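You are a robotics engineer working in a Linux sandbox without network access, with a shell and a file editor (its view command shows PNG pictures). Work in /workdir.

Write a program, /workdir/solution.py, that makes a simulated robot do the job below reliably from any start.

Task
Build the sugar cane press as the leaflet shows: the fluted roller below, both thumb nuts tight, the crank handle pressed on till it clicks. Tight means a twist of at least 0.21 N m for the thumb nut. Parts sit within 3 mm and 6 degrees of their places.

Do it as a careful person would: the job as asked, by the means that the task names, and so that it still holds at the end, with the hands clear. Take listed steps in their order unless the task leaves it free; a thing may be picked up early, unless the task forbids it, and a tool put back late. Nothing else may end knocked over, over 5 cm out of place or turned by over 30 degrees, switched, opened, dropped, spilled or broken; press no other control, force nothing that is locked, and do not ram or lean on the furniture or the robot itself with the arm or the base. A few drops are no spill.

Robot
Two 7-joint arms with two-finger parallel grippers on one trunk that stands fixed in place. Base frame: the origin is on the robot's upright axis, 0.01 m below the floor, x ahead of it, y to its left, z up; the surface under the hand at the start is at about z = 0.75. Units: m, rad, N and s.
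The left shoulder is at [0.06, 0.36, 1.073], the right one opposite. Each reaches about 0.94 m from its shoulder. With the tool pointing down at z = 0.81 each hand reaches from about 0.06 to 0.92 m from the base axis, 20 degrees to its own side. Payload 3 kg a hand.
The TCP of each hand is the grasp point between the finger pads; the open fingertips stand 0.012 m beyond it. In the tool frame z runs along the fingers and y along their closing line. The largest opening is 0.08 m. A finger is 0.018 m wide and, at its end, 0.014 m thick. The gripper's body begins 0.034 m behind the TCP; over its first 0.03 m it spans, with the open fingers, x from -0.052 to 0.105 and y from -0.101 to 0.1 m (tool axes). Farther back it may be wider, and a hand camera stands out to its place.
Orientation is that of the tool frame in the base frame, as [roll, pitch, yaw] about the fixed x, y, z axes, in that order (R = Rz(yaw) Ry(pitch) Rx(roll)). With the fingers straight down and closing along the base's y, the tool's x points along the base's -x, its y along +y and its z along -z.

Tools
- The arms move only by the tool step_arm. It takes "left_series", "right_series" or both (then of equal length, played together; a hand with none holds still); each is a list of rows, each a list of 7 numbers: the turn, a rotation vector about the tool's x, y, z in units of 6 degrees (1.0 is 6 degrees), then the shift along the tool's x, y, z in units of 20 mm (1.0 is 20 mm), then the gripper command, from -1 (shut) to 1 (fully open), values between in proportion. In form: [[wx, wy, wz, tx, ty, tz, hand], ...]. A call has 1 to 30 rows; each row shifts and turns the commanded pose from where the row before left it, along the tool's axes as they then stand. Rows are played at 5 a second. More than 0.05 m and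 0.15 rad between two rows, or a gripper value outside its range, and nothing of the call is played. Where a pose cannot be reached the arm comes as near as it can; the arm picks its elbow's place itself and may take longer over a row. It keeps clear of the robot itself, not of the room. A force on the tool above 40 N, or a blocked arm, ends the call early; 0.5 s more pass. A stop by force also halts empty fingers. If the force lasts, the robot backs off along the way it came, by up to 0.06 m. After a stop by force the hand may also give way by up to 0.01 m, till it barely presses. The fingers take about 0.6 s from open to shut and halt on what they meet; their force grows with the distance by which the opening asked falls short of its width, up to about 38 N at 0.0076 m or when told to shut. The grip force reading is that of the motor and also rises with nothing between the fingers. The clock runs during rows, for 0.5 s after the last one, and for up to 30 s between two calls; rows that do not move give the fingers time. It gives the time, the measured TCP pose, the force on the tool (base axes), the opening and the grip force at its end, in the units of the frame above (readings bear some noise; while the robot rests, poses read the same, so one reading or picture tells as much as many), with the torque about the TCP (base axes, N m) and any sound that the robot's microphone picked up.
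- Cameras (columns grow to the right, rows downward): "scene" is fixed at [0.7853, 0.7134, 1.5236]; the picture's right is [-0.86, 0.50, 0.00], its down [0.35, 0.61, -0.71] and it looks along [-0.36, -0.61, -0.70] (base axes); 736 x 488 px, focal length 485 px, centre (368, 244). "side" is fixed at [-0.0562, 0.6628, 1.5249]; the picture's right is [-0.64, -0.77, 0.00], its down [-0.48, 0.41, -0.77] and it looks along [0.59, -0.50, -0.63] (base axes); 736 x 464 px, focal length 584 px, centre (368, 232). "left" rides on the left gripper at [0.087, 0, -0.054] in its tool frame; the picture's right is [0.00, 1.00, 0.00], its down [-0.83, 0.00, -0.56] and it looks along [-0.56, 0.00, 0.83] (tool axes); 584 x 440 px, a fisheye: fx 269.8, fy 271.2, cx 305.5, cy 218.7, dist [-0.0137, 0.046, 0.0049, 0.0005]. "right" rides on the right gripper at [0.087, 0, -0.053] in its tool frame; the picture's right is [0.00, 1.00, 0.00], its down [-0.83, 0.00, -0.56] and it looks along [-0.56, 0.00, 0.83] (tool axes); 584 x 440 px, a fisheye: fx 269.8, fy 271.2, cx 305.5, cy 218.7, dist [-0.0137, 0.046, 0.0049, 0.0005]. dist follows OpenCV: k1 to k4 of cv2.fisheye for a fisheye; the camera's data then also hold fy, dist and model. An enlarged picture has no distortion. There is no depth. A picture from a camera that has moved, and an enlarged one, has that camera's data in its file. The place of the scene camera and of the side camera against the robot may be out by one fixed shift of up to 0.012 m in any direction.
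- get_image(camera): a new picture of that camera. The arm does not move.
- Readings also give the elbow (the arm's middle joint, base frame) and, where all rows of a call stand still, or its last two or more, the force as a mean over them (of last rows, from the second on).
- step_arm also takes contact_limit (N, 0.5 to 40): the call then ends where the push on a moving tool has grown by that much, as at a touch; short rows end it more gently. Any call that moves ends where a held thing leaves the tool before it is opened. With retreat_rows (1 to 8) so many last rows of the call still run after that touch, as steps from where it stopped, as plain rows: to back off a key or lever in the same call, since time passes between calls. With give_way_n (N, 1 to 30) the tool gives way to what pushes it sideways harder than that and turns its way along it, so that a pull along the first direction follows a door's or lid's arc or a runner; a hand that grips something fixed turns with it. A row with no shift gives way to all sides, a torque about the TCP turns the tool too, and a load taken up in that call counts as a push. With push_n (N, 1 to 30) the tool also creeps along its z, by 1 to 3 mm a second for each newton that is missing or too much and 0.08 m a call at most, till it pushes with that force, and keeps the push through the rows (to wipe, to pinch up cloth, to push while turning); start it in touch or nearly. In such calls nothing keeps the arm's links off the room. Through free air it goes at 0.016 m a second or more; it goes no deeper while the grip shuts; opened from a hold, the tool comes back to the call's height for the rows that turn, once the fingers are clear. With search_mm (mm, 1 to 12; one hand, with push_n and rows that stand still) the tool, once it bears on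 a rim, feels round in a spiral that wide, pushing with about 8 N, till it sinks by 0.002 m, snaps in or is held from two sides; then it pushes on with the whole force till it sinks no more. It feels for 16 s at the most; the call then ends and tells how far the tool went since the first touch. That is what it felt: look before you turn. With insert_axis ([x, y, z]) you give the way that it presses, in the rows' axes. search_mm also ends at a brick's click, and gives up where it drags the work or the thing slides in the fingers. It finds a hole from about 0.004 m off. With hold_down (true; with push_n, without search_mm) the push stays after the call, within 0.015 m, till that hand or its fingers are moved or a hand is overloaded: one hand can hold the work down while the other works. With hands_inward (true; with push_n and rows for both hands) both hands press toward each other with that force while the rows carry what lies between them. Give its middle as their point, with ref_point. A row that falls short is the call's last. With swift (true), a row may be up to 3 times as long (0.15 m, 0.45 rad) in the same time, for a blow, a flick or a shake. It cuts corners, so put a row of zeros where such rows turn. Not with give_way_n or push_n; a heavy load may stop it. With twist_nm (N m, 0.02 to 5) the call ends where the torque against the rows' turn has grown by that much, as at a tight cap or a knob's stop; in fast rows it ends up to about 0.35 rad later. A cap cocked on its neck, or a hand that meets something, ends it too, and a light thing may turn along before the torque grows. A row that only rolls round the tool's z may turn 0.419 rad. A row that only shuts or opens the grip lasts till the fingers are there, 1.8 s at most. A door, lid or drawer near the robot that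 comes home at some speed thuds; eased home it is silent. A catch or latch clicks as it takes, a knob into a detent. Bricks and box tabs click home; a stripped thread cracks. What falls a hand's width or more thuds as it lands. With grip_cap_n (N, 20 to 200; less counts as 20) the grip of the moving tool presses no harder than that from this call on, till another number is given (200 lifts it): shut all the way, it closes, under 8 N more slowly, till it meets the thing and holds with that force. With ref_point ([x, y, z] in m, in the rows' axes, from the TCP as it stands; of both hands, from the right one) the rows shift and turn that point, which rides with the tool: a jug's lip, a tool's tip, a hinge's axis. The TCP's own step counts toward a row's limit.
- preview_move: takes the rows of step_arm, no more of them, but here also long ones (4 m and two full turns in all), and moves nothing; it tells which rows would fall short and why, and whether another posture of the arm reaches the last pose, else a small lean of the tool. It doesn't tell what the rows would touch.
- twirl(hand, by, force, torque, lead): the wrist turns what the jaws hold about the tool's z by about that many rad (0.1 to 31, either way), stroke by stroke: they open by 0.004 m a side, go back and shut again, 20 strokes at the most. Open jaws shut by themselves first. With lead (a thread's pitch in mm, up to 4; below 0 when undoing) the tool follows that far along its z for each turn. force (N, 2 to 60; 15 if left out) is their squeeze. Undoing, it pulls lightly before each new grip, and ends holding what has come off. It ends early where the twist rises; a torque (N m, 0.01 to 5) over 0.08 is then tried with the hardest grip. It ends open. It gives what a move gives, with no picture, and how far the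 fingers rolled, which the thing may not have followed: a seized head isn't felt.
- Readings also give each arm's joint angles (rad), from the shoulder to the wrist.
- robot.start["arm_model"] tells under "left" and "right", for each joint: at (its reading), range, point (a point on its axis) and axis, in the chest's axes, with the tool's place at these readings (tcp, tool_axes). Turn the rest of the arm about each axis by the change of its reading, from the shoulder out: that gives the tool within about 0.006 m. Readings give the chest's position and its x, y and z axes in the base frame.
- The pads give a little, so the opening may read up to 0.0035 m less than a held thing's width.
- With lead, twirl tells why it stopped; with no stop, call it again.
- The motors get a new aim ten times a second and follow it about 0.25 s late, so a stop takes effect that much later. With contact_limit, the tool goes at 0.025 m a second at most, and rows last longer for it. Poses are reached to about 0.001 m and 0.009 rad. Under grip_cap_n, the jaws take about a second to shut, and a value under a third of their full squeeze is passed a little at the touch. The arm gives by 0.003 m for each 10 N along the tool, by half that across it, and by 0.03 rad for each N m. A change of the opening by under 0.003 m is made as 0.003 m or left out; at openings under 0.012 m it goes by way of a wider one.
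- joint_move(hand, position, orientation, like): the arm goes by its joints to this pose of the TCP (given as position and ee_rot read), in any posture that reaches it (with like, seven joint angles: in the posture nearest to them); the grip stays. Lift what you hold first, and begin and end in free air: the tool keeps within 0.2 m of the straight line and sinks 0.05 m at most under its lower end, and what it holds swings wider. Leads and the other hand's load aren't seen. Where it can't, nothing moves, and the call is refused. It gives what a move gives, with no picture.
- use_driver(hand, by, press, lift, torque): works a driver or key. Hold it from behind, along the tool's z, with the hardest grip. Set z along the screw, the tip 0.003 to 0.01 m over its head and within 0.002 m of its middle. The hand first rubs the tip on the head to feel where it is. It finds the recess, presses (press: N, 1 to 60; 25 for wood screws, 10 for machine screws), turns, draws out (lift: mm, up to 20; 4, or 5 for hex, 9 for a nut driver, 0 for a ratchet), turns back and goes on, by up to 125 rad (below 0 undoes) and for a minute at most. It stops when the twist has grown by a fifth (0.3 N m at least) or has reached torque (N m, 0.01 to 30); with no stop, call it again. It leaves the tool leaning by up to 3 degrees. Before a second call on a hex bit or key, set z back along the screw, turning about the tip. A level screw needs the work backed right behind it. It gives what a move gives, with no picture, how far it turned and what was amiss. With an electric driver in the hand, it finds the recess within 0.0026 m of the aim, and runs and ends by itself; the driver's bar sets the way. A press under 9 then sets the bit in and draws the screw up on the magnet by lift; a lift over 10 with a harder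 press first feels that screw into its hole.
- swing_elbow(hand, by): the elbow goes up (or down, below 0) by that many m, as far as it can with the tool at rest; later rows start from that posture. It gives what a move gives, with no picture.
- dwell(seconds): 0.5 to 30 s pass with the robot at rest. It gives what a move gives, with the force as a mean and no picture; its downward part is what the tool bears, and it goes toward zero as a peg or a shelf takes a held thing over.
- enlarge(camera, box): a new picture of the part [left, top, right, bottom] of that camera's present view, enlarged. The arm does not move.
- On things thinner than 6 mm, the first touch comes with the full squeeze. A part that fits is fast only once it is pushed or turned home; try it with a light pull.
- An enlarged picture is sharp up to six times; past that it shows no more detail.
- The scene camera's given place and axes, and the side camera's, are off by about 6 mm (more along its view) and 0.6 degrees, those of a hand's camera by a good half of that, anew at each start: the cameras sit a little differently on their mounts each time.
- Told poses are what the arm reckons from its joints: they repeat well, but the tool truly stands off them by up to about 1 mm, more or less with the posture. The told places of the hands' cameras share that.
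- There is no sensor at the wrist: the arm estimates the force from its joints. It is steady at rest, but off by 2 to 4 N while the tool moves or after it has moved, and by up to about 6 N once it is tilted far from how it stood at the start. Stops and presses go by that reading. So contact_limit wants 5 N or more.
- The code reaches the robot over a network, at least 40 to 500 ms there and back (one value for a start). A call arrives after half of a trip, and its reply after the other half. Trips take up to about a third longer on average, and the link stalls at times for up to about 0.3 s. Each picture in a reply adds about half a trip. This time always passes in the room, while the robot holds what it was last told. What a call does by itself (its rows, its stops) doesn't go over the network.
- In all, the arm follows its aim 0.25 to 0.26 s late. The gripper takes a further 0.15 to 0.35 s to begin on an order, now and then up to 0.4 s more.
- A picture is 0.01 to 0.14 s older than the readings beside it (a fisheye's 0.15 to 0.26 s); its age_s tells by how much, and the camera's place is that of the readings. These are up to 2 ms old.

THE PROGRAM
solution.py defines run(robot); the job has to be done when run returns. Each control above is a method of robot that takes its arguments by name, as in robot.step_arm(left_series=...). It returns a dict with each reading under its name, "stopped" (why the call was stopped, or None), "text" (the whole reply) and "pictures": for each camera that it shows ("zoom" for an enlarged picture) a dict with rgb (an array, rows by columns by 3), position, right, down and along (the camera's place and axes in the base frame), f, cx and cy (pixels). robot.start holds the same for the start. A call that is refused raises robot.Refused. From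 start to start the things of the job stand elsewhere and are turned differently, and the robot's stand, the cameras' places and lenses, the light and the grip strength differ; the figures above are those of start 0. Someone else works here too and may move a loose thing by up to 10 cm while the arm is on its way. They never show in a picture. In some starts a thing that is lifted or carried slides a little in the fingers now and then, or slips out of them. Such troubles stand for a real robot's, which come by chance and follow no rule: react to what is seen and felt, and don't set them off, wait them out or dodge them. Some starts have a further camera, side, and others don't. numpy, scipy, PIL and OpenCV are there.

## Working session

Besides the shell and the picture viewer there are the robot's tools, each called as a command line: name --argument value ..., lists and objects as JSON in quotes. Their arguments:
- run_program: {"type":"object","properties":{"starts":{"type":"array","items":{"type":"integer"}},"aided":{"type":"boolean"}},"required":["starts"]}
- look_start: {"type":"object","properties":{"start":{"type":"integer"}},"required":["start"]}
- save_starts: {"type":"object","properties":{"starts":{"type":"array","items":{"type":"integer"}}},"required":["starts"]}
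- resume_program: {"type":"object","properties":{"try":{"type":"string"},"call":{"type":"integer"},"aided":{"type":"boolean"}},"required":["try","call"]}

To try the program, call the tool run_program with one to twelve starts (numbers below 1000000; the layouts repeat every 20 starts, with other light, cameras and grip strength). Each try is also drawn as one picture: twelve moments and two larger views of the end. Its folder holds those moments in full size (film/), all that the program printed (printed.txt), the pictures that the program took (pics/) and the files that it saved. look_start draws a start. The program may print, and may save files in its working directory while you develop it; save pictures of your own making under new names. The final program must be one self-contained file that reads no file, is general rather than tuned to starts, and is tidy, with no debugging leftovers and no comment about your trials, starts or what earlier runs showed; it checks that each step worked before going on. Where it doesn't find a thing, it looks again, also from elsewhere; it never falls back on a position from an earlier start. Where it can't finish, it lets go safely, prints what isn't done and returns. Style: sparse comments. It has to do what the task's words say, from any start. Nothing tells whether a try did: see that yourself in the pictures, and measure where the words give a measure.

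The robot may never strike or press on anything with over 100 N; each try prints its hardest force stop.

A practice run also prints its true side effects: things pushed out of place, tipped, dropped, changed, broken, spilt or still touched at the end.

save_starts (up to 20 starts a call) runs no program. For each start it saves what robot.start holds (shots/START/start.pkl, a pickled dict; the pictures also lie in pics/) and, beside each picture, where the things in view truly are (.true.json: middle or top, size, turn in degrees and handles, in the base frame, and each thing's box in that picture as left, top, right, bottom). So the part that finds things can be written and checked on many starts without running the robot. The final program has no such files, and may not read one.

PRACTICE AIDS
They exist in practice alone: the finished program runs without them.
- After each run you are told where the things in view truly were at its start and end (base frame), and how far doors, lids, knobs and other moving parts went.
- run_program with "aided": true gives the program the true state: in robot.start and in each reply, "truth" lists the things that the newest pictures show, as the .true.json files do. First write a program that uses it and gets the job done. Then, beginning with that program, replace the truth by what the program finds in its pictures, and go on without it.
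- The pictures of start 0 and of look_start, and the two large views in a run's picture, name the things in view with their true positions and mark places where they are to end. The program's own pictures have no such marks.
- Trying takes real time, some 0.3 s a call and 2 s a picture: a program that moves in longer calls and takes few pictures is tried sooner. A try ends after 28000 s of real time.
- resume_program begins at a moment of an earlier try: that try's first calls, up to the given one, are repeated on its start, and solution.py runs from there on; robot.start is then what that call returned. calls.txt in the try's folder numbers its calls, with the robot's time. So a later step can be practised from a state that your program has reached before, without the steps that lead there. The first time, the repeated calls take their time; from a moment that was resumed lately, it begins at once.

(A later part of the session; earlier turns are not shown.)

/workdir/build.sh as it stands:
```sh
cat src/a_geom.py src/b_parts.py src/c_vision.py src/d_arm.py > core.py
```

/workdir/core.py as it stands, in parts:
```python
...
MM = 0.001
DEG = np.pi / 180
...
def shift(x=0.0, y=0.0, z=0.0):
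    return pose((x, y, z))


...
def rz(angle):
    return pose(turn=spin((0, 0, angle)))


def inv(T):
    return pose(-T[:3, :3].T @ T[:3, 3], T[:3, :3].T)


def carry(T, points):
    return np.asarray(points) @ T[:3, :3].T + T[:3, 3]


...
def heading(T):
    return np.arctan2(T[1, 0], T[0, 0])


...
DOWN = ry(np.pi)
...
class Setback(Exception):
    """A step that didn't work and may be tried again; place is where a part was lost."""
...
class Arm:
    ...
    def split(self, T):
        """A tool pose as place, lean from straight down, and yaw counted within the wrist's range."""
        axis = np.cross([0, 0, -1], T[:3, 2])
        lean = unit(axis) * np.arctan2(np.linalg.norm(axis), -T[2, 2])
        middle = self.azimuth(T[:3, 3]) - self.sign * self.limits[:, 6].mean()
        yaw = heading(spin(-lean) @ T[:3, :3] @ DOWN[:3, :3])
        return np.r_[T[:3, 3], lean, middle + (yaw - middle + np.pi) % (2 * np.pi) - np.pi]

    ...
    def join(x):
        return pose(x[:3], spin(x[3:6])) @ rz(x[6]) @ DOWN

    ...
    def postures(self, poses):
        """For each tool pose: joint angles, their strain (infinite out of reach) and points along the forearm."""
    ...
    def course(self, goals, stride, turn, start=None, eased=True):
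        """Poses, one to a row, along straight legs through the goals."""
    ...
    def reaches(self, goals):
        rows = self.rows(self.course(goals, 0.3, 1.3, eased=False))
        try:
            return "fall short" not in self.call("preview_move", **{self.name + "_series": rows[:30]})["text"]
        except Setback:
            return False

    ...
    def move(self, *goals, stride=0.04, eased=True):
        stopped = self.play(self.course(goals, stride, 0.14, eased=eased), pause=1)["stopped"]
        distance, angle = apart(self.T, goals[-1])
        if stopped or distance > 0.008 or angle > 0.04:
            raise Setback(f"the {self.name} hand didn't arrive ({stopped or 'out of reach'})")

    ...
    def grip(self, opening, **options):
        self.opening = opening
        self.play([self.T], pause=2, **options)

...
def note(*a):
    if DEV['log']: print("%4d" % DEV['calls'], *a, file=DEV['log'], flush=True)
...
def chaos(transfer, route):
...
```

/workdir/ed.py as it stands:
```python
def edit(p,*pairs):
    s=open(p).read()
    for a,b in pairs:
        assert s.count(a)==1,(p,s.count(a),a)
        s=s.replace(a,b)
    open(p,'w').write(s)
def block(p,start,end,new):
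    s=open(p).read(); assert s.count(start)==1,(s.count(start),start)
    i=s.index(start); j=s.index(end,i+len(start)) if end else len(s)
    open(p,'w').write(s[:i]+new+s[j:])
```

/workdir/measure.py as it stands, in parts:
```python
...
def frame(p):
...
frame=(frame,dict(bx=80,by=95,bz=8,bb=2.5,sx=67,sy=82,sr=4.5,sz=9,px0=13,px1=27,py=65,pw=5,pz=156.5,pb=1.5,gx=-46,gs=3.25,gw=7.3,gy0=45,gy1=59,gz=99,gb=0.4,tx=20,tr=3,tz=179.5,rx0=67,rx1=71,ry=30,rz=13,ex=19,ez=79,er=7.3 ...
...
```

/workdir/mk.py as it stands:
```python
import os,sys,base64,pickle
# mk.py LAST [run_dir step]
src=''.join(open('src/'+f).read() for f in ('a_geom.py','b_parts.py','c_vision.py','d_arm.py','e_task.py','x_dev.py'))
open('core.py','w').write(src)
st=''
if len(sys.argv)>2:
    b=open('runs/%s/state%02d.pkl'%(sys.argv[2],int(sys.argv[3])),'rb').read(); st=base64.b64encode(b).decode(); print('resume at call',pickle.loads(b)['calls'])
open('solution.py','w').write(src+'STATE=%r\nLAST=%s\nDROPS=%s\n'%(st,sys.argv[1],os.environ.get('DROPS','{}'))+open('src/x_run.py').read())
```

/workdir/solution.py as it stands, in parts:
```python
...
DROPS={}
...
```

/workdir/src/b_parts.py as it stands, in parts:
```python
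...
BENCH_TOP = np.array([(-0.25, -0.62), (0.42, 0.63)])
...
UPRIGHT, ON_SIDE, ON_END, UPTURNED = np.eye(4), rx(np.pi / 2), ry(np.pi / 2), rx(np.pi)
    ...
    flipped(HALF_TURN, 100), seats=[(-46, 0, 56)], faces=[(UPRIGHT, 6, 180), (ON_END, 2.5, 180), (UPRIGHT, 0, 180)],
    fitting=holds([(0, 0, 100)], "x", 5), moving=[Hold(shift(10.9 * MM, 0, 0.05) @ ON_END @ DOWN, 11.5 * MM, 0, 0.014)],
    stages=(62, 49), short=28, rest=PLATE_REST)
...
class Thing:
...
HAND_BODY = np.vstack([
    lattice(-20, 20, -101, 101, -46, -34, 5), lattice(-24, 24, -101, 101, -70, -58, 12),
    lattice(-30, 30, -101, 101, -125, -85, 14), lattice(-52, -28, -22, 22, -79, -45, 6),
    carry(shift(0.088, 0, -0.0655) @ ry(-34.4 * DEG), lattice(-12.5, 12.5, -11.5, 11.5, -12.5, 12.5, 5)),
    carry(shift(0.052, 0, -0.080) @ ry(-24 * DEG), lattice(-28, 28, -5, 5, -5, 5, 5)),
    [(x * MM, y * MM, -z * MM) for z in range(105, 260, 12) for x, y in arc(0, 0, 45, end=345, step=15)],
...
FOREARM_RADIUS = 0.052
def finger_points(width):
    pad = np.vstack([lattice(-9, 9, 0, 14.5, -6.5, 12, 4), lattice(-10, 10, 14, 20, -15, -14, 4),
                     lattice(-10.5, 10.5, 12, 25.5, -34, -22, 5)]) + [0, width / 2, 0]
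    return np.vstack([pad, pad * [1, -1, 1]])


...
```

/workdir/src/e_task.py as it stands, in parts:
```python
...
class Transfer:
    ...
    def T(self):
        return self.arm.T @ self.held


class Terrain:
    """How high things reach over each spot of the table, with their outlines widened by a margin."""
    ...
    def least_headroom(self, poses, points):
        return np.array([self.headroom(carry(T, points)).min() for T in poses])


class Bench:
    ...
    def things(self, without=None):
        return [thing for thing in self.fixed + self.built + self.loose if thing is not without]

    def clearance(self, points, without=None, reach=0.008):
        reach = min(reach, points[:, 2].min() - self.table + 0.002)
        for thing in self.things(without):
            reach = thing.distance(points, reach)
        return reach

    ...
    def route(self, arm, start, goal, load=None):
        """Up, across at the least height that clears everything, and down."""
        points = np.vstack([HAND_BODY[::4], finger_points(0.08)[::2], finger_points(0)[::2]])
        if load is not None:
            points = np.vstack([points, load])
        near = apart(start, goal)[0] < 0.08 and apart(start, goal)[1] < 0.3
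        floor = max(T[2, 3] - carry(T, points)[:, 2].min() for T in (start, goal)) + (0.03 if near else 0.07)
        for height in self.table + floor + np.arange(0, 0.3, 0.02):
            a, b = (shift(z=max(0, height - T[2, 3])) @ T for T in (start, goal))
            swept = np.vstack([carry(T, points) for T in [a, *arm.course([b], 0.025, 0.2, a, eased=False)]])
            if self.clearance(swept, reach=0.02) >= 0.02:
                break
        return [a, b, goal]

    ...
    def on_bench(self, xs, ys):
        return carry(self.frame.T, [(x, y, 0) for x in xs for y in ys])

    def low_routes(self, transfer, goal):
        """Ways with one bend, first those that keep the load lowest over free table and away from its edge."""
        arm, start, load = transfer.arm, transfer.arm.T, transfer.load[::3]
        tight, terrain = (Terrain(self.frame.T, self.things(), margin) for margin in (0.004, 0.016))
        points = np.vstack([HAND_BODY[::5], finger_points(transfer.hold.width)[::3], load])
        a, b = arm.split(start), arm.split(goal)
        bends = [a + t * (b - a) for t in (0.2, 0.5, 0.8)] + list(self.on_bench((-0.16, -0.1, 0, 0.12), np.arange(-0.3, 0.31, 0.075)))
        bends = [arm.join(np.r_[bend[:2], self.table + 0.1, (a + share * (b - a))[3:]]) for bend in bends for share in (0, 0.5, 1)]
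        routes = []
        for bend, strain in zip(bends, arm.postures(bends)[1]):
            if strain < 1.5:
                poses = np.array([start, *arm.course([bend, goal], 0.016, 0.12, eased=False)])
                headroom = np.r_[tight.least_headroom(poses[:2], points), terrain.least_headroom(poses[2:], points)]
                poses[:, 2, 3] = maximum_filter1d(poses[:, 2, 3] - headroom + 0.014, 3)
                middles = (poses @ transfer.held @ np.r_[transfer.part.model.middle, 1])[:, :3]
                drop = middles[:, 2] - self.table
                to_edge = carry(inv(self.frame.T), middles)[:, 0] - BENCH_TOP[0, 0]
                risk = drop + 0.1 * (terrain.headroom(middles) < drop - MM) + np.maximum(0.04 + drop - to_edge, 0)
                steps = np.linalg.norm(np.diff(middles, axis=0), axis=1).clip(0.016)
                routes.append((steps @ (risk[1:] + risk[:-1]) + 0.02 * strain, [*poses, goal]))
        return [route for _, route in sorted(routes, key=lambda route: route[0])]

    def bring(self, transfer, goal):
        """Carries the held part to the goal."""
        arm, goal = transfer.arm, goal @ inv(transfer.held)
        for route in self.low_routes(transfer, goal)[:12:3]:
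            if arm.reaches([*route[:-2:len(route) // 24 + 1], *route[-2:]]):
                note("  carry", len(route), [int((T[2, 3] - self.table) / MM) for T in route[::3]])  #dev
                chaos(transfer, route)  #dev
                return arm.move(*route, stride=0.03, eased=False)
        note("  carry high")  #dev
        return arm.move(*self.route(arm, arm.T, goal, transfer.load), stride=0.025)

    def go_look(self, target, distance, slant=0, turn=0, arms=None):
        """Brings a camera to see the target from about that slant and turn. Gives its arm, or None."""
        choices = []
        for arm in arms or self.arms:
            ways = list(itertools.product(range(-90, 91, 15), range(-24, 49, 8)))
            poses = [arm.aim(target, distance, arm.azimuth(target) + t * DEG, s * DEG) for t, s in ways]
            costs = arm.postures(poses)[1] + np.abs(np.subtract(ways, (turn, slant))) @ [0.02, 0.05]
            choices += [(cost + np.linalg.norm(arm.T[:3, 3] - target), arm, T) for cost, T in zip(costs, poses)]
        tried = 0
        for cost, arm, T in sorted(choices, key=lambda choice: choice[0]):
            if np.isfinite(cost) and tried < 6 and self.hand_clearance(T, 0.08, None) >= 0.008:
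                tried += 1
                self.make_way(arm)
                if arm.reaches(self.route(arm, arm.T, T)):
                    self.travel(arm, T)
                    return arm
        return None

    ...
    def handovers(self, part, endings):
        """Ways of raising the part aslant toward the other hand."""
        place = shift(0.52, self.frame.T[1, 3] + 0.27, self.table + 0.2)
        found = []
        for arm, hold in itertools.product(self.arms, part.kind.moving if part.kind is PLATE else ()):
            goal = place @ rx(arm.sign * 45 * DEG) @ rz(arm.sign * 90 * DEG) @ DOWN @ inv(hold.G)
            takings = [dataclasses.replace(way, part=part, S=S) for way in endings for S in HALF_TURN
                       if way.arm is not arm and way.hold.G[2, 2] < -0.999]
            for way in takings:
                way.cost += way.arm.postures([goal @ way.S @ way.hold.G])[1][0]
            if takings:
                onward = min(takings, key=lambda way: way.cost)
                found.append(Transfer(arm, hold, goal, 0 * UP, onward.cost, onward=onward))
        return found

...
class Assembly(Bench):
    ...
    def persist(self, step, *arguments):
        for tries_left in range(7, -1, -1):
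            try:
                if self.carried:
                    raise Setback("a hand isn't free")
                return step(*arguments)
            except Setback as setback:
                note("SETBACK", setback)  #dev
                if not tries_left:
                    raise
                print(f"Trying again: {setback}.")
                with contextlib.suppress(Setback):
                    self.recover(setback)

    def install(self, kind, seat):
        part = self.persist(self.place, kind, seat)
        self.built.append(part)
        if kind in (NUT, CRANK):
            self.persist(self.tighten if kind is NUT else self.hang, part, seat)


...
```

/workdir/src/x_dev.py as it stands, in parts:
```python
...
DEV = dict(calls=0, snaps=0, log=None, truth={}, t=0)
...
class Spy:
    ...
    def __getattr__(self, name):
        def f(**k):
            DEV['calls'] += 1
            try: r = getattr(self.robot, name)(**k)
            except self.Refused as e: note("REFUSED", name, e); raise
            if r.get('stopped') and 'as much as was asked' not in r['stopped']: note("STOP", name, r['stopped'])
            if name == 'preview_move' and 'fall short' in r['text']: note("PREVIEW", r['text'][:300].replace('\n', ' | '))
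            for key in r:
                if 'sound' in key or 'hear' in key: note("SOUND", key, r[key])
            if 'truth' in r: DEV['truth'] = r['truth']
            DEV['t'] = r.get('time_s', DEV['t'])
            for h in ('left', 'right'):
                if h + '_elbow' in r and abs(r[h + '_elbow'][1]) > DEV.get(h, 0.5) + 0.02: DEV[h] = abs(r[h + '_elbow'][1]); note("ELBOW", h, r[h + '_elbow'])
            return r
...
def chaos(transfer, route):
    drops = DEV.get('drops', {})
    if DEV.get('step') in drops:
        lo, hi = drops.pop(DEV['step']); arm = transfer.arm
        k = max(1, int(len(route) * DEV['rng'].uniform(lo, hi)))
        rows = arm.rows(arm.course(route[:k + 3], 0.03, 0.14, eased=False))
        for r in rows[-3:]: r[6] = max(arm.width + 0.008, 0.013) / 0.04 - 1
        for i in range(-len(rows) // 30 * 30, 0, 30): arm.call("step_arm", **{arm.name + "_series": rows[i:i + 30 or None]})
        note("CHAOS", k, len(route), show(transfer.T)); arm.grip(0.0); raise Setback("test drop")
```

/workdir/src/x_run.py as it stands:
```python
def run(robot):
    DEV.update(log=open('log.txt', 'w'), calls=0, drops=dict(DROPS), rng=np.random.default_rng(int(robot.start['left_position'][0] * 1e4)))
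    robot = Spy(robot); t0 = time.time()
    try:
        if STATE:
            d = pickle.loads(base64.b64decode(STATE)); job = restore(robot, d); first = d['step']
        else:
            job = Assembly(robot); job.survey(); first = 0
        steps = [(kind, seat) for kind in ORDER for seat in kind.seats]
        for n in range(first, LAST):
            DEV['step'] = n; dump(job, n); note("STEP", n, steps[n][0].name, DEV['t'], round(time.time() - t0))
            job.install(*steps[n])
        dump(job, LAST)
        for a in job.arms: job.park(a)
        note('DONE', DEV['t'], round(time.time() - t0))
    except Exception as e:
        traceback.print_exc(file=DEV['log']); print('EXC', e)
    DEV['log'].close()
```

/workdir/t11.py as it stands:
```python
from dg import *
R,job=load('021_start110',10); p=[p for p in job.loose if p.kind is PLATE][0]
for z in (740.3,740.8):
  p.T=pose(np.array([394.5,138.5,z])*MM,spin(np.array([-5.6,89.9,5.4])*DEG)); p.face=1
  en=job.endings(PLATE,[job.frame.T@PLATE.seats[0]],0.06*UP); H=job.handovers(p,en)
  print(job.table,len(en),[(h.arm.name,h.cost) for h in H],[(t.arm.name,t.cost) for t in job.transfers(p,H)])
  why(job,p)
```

```bash
cd /workdir && python3 - <<'E'
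from ed import *
edit('src/b_parts.py',('@ ON_END @ DOWN, 11.5','@ ON_END @ rz(np.pi) @ DOWN, 11.5'))
block('src/e_task.py','    def low_routes','    def go_look','''    def low_routes(self, transfer, goal):
        """Ways with one bend, first those that keep the load lowest over free table and away from its edge."""
        arm, start, load = transfer.arm, transfer.arm.T, transfer.load[::3]
        tight, terrain, broad = (Terrain(self.frame.T, self.things(), margin) for margin in (0.004, 0.016, FOREARM_RADIUS))
        points = np.vstack([HAND_BODY[::5], finger_points(transfer.hold.width)[::3], load])
        a, b = arm.split(start), arm.split(goal)
        bends = [a + t * (b - a) for t in (0.2, 0.5, 0.8)] + list(self.on_bench((-0.16, -0.1, 0, 0.12), np.arange(-0.3, 0.31, 0.075)))
        bends = [arm.join(np.r_[bend[:2], self.table + 0.1, (a + share * (b - a))[3:]]) for bend in bends for share in (0, 0.5, 1)]
        routes = []
        for bend, strain in zip(bends, arm.postures(bends)[1]):
            if strain < 1.5:
                poses = np.array([start, *arm.course([bend, goal], 0.016, 0.12, eased=False)])
                headroom = np.r_[tight.least_headroom(poses[:2], points), terrain.least_headroom(poses[2:], points)]
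                poses[:, 2, 3] = maximum_filter1d(poses[:, 2, 3] - headroom + 0.014, 3)
                middles = (poses @ transfer.held @ np.r_[transfer.part.model.middle, 1])[:, :3]
                drop = middles[:, 2] - self.table
                to_edge = carry(inv(self.frame.T), middles)[:, 0] - BENCH_TOP[0, 0]
                risk = drop + 0.1 * (terrain.headroom(middles) < drop - MM) + np.maximum(0.04 + drop - to_edge, 0)
                steps = np.linalg.norm(np.diff(middles, axis=0), axis=1).clip(0.016)
                routes.append((steps @ (risk[1:] + risk[:-1]) + 0.02 * strain, poses))
        routes = sorted(routes, key=lambda route: route[0])[:12]
        for k, (risk, poses) in enumerate(routes):
            lift = np.maximum(FOREARM_RADIUS + 0.02 - broad.headroom(arm.postures(poses)[2]).min(1), 0)
            poses[:, 2, 3] = np.maximum(poses[:, 2, 3], maximum_filter1d((poses[:, 2, 3] + lift) * (lift > 0), 3))
            routes[k] = risk + 0.032 * lift.sum(), [*poses, goal]
        return [route for _, route in sorted(routes, key=lambda route: route[0])]

    def bring(self, transfer, goal):
        """Carries the held part to the goal."""
        arm, goal = transfer.arm, goal @ inv(transfer.held)
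        for route in self.low_routes(transfer, goal)[::3]:
            if arm.reaches([*route[:-2:len(route) // 24 + 1], *route[-2:]]):
                note("  carry", len(route), [int((T[2, 3] - self.table) / MM) for T in route[::3]])  #dev
                chaos(transfer, route)  #dev
                return arm.move(*route, stride=0.03, eased=False)
        note("  carry high")  #dev
        return arm.move(*self.route(arm, arm.T, goal, transfer.load), stride=0.025)

''')
edit('src/e_task.py',('''            swept = np.vstack([carry(T, points) for T in [a, *arm.course([b], 0.025, 0.2, a, eased=False)]])
            if self.clearance(swept, reach=0.02) >= 0.02:
                break
''','''            poses = [a, *arm.course([b], 0.025, 0.2, a, eased=False)]
            if (self.clearance(np.vstack([carry(T, points) for T in poses]), reach=0.02) >= 0.02
                    and self.clearance(np.vstack(arm.postures(poses)[2]), reach=0.07) > FOREARM_RADIUS + 0.01):
                break
'''),
('''            if takings:
                onward = min(takings, key=lambda way: way.cost)
                found''','''            onward = min(takings, key=lambda way: way.cost, default=None)
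            if onward and np.isfinite(onward.cost):
                found'''))
E
cat ed.py; grep -n "def go_look" src/e_task.py; python3 mk.py 11 021_start110 10; python3 t11.py | grep -v '^  '
```

```text
def edit(p,*pairs):
    s=open(p).read()
    for a,b in pairs:
        assert s.count(a)==1,(p,s.count(a),a)
        s=s.replace(a,b)
    open(p,'w').write(s)
def block(p,start,end,new):
    s=open(p).read(); assert s.count(start)==1,(s.count(start),start)
    i=s.index(start); j=s.index(end,i+len(start)) if end else len(s)
    open(p,'w').write(s[:i]+new+s[j:])
167:    def go_look(self, target, distance, slant=0, turn=0, arms=None):
resume at call 347
0.7383508670401949 26 [('right', np.float64(0.7200000059604644)), ('left', np.float64(0.7200000059604644))] [('right', np.float64(1.2936176639192665)), ('right', np.float64(1.2936176639192665)), ('left', np.float64(1.8037730860719798)), ('left', np.float64(1.8041043517789066))]
0.7383508670401949 26 [('right', np.float64(0.7200000059604644)), ('left', np.float64(0.7200000059604644))] [('right', np.float64(1.2936176639192665)), ('right', np.float64(1.2936176639192665)), ('left', np.float64(1.8007555535886515)), ('left', np.float64(1.8010860242806974))]
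```

resume_program --try "022_start110" --call 363

```text
start 110: the program ran to its end; ended at 1297 s after 59 calls; force stops 0; side effects: none; picture: runs/029_start110/film.png
truly, at the start (base frame, m): juice pan middle [0.374, 0.048, 0.752], turned 7.0 degrees; fluted roller middle [0.617, -0.404, 0.769], turned -148.0 degrees; smooth roller middle [0.672, -0.339, 0.769], turned -145.0 degrees; tall block middle [0.385, -0.192, 0.764], turned -149.0 degrees; short block middle [0.565, 0.168, 0.75], turned 139.0 degrees; tall block middle [0.48, 0.13, 0.764], turned -159.0 degrees; short block middle [0.428, -0.055, 0.75], turned -76.0 degrees; top bridge middle [0.435, 0.268, 0.751], turned 15.0 degrees; feed plate middle [0.574, 0.302, 0.794], turned -78.0 degrees; thumb nut middle [0.503, 0.048, 0.748], turned 1.0 degrees; thumb nut middle [0.399, -0.31, 0.748], turned 87.0 degrees; crank handle middle [0.427, -0.43, 0.75], turned 33.0 degrees; cane press leaflet middle [0.798, 0.06, 0.87], turned -85.0 degrees; roller rest middle [0.639, -0.365, 0.744], turned -52.0 degrees; plate rest middle [0.574, 0.302, 0.75], turned -78.0 degrees
truly, at the end (base frame, m): juice pan middle [0.57, -0.084, 0.76], turned 95.0 degrees; fluted roller middle [0.57, -0.101, 0.817], turned 5.0 degrees; smooth roller middle [0.569, -0.084, 0.87], turned 4.0 degrees; tall block middle [0.564, -0.019, 0.844], turned 94.0 degrees; short block middle [0.564, -0.019, 0.883], turned 95.0 degrees; tall block middle [0.574, -0.149, 0.844], turned 94.0 degrees; short block middle [0.574, -0.149, 0.883], turned -86.0 degrees; top bridge middle [0.569, -0.085, 0.908], turned -85.0 degrees; feed plate middle [0.523, -0.087, 0.844], turned 95.0 degrees; thumb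 nut middle [0.584, -0.018, 0.913], turned 106.0 degrees; thumb nut middle [0.554, -0.15, 0.913], turned -170.0 degrees; crank handle middle [0.427, -0.43, 0.75], turned 33.0 degrees
Trying again: the feed plate isn't where it was seen.
```

```bash
cd /workdir && cut -c1-260 runs/029_start110/log.txt | sed -n 7,70p
```

```text
 364   plan right face None cost 1.29 width 0.0115 [445. 145. 752.  -0.  -0.  -0. 187.] [520. 185. 938.  45.  -0.   0.  90.]
 370   sighted 0.98 [-0.92  0.72 -0.76 -0.06 -0.05 -0.01]
 372   sighted 0.94 [-0.04 -0.1   0.09  0.01 -0.1   0.05]
 376   gripped [ 0.33 -0.07  0.17 -0.12 -0.    0.02] width 11.2 33.4
 377   carry 24 [29, 35, 43, 51, 57, 61, 62, 61]
 379   in hand 0.9 [ 0.01 -0.26  0.46  0.09 -0.08 -0.16]  0.9 [ 0.01 -0.26  0.46  0.09 -0.08 -0.16]
 381   handover 0.92 [ 0.09 -0.14  0.49  0.    0.05  0.17]
 384   taken 0.0048 [ 1.31 -1.7   0.11] [ 0.8  -0.69 -1.63]
 389   carry 38 [86, 86, 86, 86, 94, 91, 101, 112, 129, 155, 177, 217, 299]
 393   in hand 0.94 [ 0.32  0.38 -0.2  -0.64  0.22 -0.19]  0.63 [-7.01  0.06  1.89 -0.43 -7.46 -0.14]
 393   frame 0.77 [-0.41  0.18  0.2   0.01 -0.04  0.04]
 397   in hand 0.9 [ 0.34  1.28 -0.38 -0.41  0.32 -0.27]  0.76 [-12.19   1.53   4.87  -0.8   -7.42  -0.5 ]
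 397   frame 0.79 [-0.2  -0.12  0.55 -0.03  0.02  0.09]
 398   settled [ 0.2 -0.2 48.8 -0.   0.   0.2] [ 0.2 -1.9 -2.1]
 399   lowered [ 0.5 -0.2 24.8 -0.   0.   0.2] [ 0.  -0.3 -1.6] wanted 25
 403   seated 0.94 [ 0.3  0.3  0.  -0.  -0.   0. ] high 0.94 [ 0.3  0.1  0.3 -0.2  0.   0. ]
 406 DONE 1297.3 125
```

```bash
cd /workdir && for f in runs/0*/log.txt; do awk -v f=$f '/STEP/{s=$4" "$5} /carry/{c=$0} /STOP.*held thing/{print substr(f,6,12), s, "|", c, "|", $1,$3,$6,$7}' $f; done | cut -c1-200
```

```text
019_start8/l fluted roller |  | 84 step_arm row 5
019_start8/l tall block |  | 148 step_arm row 19
020_start112 top bridge |  249   carry 27 [38, 38, 38, 38, 136, 195, 218, 218, 218] | 250 step_arm row 8
021_start106 short block |  195   carry 32 [40, 40, 40, 40, 40, 40, 40, 79, 145, 197, 220] | 196 step_arm row 18
021_start106 short block |  239   carry 24 [77, 89, 77, 89, 159, 163, 216, 220] | 240 step_arm row 16
021_start106 short block |  258   carry 46 [39, 83, 39, 44, 39, 39, 39, 50, 51, 51, 84, 160, 180, 220, 220, 211] | 259 step_arm row 27
021_start114 crank handle |  387   carry 23 [29, 30, 30, 29, 29, 43, 43, 113] | 388 step_arm row 18
021_start116 tall block |  137   carry 37 [68, 162, 183, 174, 141, 125, 85, 89, 71, 71, 70, 69, 74] | 138 step_arm row 20
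021_start118 tall block |  145   carry 27 [62, 78, 63, 149, 160, 163, 164, 242, 242] | 146 step_arm row 5
021_start118 thumb nut |  322   carry 27 [29, 30, 30, 41, 43, 45, 167, 194, 209] | 323 step_arm row 5
023_start110 feed plate |  361   carry 37 [138, 138, 114, 114, 114, 114, 114, 114, 144, 162, 165, 214, 218] | 362 step_arm row 4
026_start110 feed plate |  453   carry 22 [29, 37, 45, 52, 57, 59, 59, 199] | 454 step_arm row 4
026_start110 feed plate |  482   carry 24 [29, 35, 43, 51, 57, 60, 60, 60] | 483 step_arm row 4
```

```bash
cd /workdir && python3 - <<'E'
from ed import *
edit('src/x_dev.py',('''arm.grip(0.0); raise Setback("test drop")''','''arm.grip(0.0); DEV['lost'] = (transfer.part.kind.name, arm.frame); raise Setback("test drop")'''),
('''            if 'truth' in r: DEV['truth'] = r['truth']
''','''            if 'truth' in r and DEV.get('lost') and name == 'enlarge':
                what, F = DEV.pop('lost'); DEV['calls'] += 1
                seen = [t for x in (r['truth'], self.robot.get_image(camera='scene')['truth']) for t in (sum(x.values(), []) if isinstance(x, dict) else x)]
                for c, t in {tuple((carry(inv(F), t['centre']) / MM).round().astype(int).tolist()): t for t in seen if t['name'] == what}.items():
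                    note("TRUE", what, c, ((np.array(t['foot_top_z']) - F[2, 3]) / MM).round(), round(t['yaw'] - heading(F) / DEG))
'''))
edit('src/x_run.py',('''            job.install(*steps[n])
''','''            try: job.install(*steps[n])
            except Setback as e:
                note("FAILED", n, e)
                if not DROPS or n in (2, 3, 7) or job.carried: raise
                job.built.append(Thing(steps[n][0].model, shift(2.0), steps[n][0], 1.0, 0))
'''))
edit('src/e_task.py',('''                if not tries_left:
''','''                if DEV.get("drops") is not None and DROPS and tries_left < 4: raise  #dev
                if not tries_left:
'''))
E
cat tr.py; python3 -c "
import json,glob
d=json.load(open(glob.glob('shots/0/**/*scene*.true.json',recursive=True)[0])); print(type(d), d[0] if isinstance(d,list) else list(d.items())[:2])" | cut -c1-600; grep -l "aided" runs/*/calls.txt | head -2; grep -rn "truth" src/x_collect.py | head -3
```

```text
import pickle,json
def truth(s):
    d=pickle.load(open(f'shots/{s}/start.pkl','rb'))
    T={}
    for c in d['pictures']:
        for t in json.load(open(f'shots/{s}/pics/000_{c}.true.json'))['things']:
            T[(t['name'],tuple(t['centre']))]=t
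    return d,[T[k] for k in sorted(T)]
<class 'dict'> [('time_s', 0.0), ('things', [{'name': 'juice pan', 'centre': [0.348, 0.279, 0.764], 'size': [0.082, 0.13, 0.028], 'yaw': 4.0, 'tilt': 0, 'foot_top_z': [0.75, 0.778], 'box': [412, 275, 485, 342]}, {'name': 'fluted roller', 'centre': [0.557, -0.274, 0.781], 'size': [0.047, 0.047, 0.187], 'yaw': -180.0, 'tilt': 90, 'foot_top_z': [0.757, 0.805], 'box': [229, 165, 267, 206]}, {'name': 'smooth roller', 'centre': [0.639, -0.247, 0.781], 'size': [0.047, 0.047, 0.152], 'yaw': -177.0, 'tilt': 90, 'foot_top_z': [0.757, 0.805], 'box': [202, 183, 234, 220]}, {'name': 'tall block', 'centre':
4:    log = open('log.txt', 'w'); P = []; truth = {}
10:            for t in r.get('truth', []): truth[(t['name'], tuple(t['centre']))] = t
54:    log.close(); pickle.dump((P, list(truth.values())), open('data.pkl', 'wb'))
```

```bash
cd /workdir && sed -i "s/round(t\['yaw'\] - heading(F) \/ DEG))/round(t['yaw'] - heading(F) \/ DEG), 'tilt', t.get('tilt'))/" src/x_dev.py && DROPS='{n:(0.1,0.8) for n in range(12)}' python3 mk.py 12 && python3 -m py_compile solution.py; df -h /workdir | tail -1
```

```text
/dev/vda        252G  3.7G   78G   5% /
```

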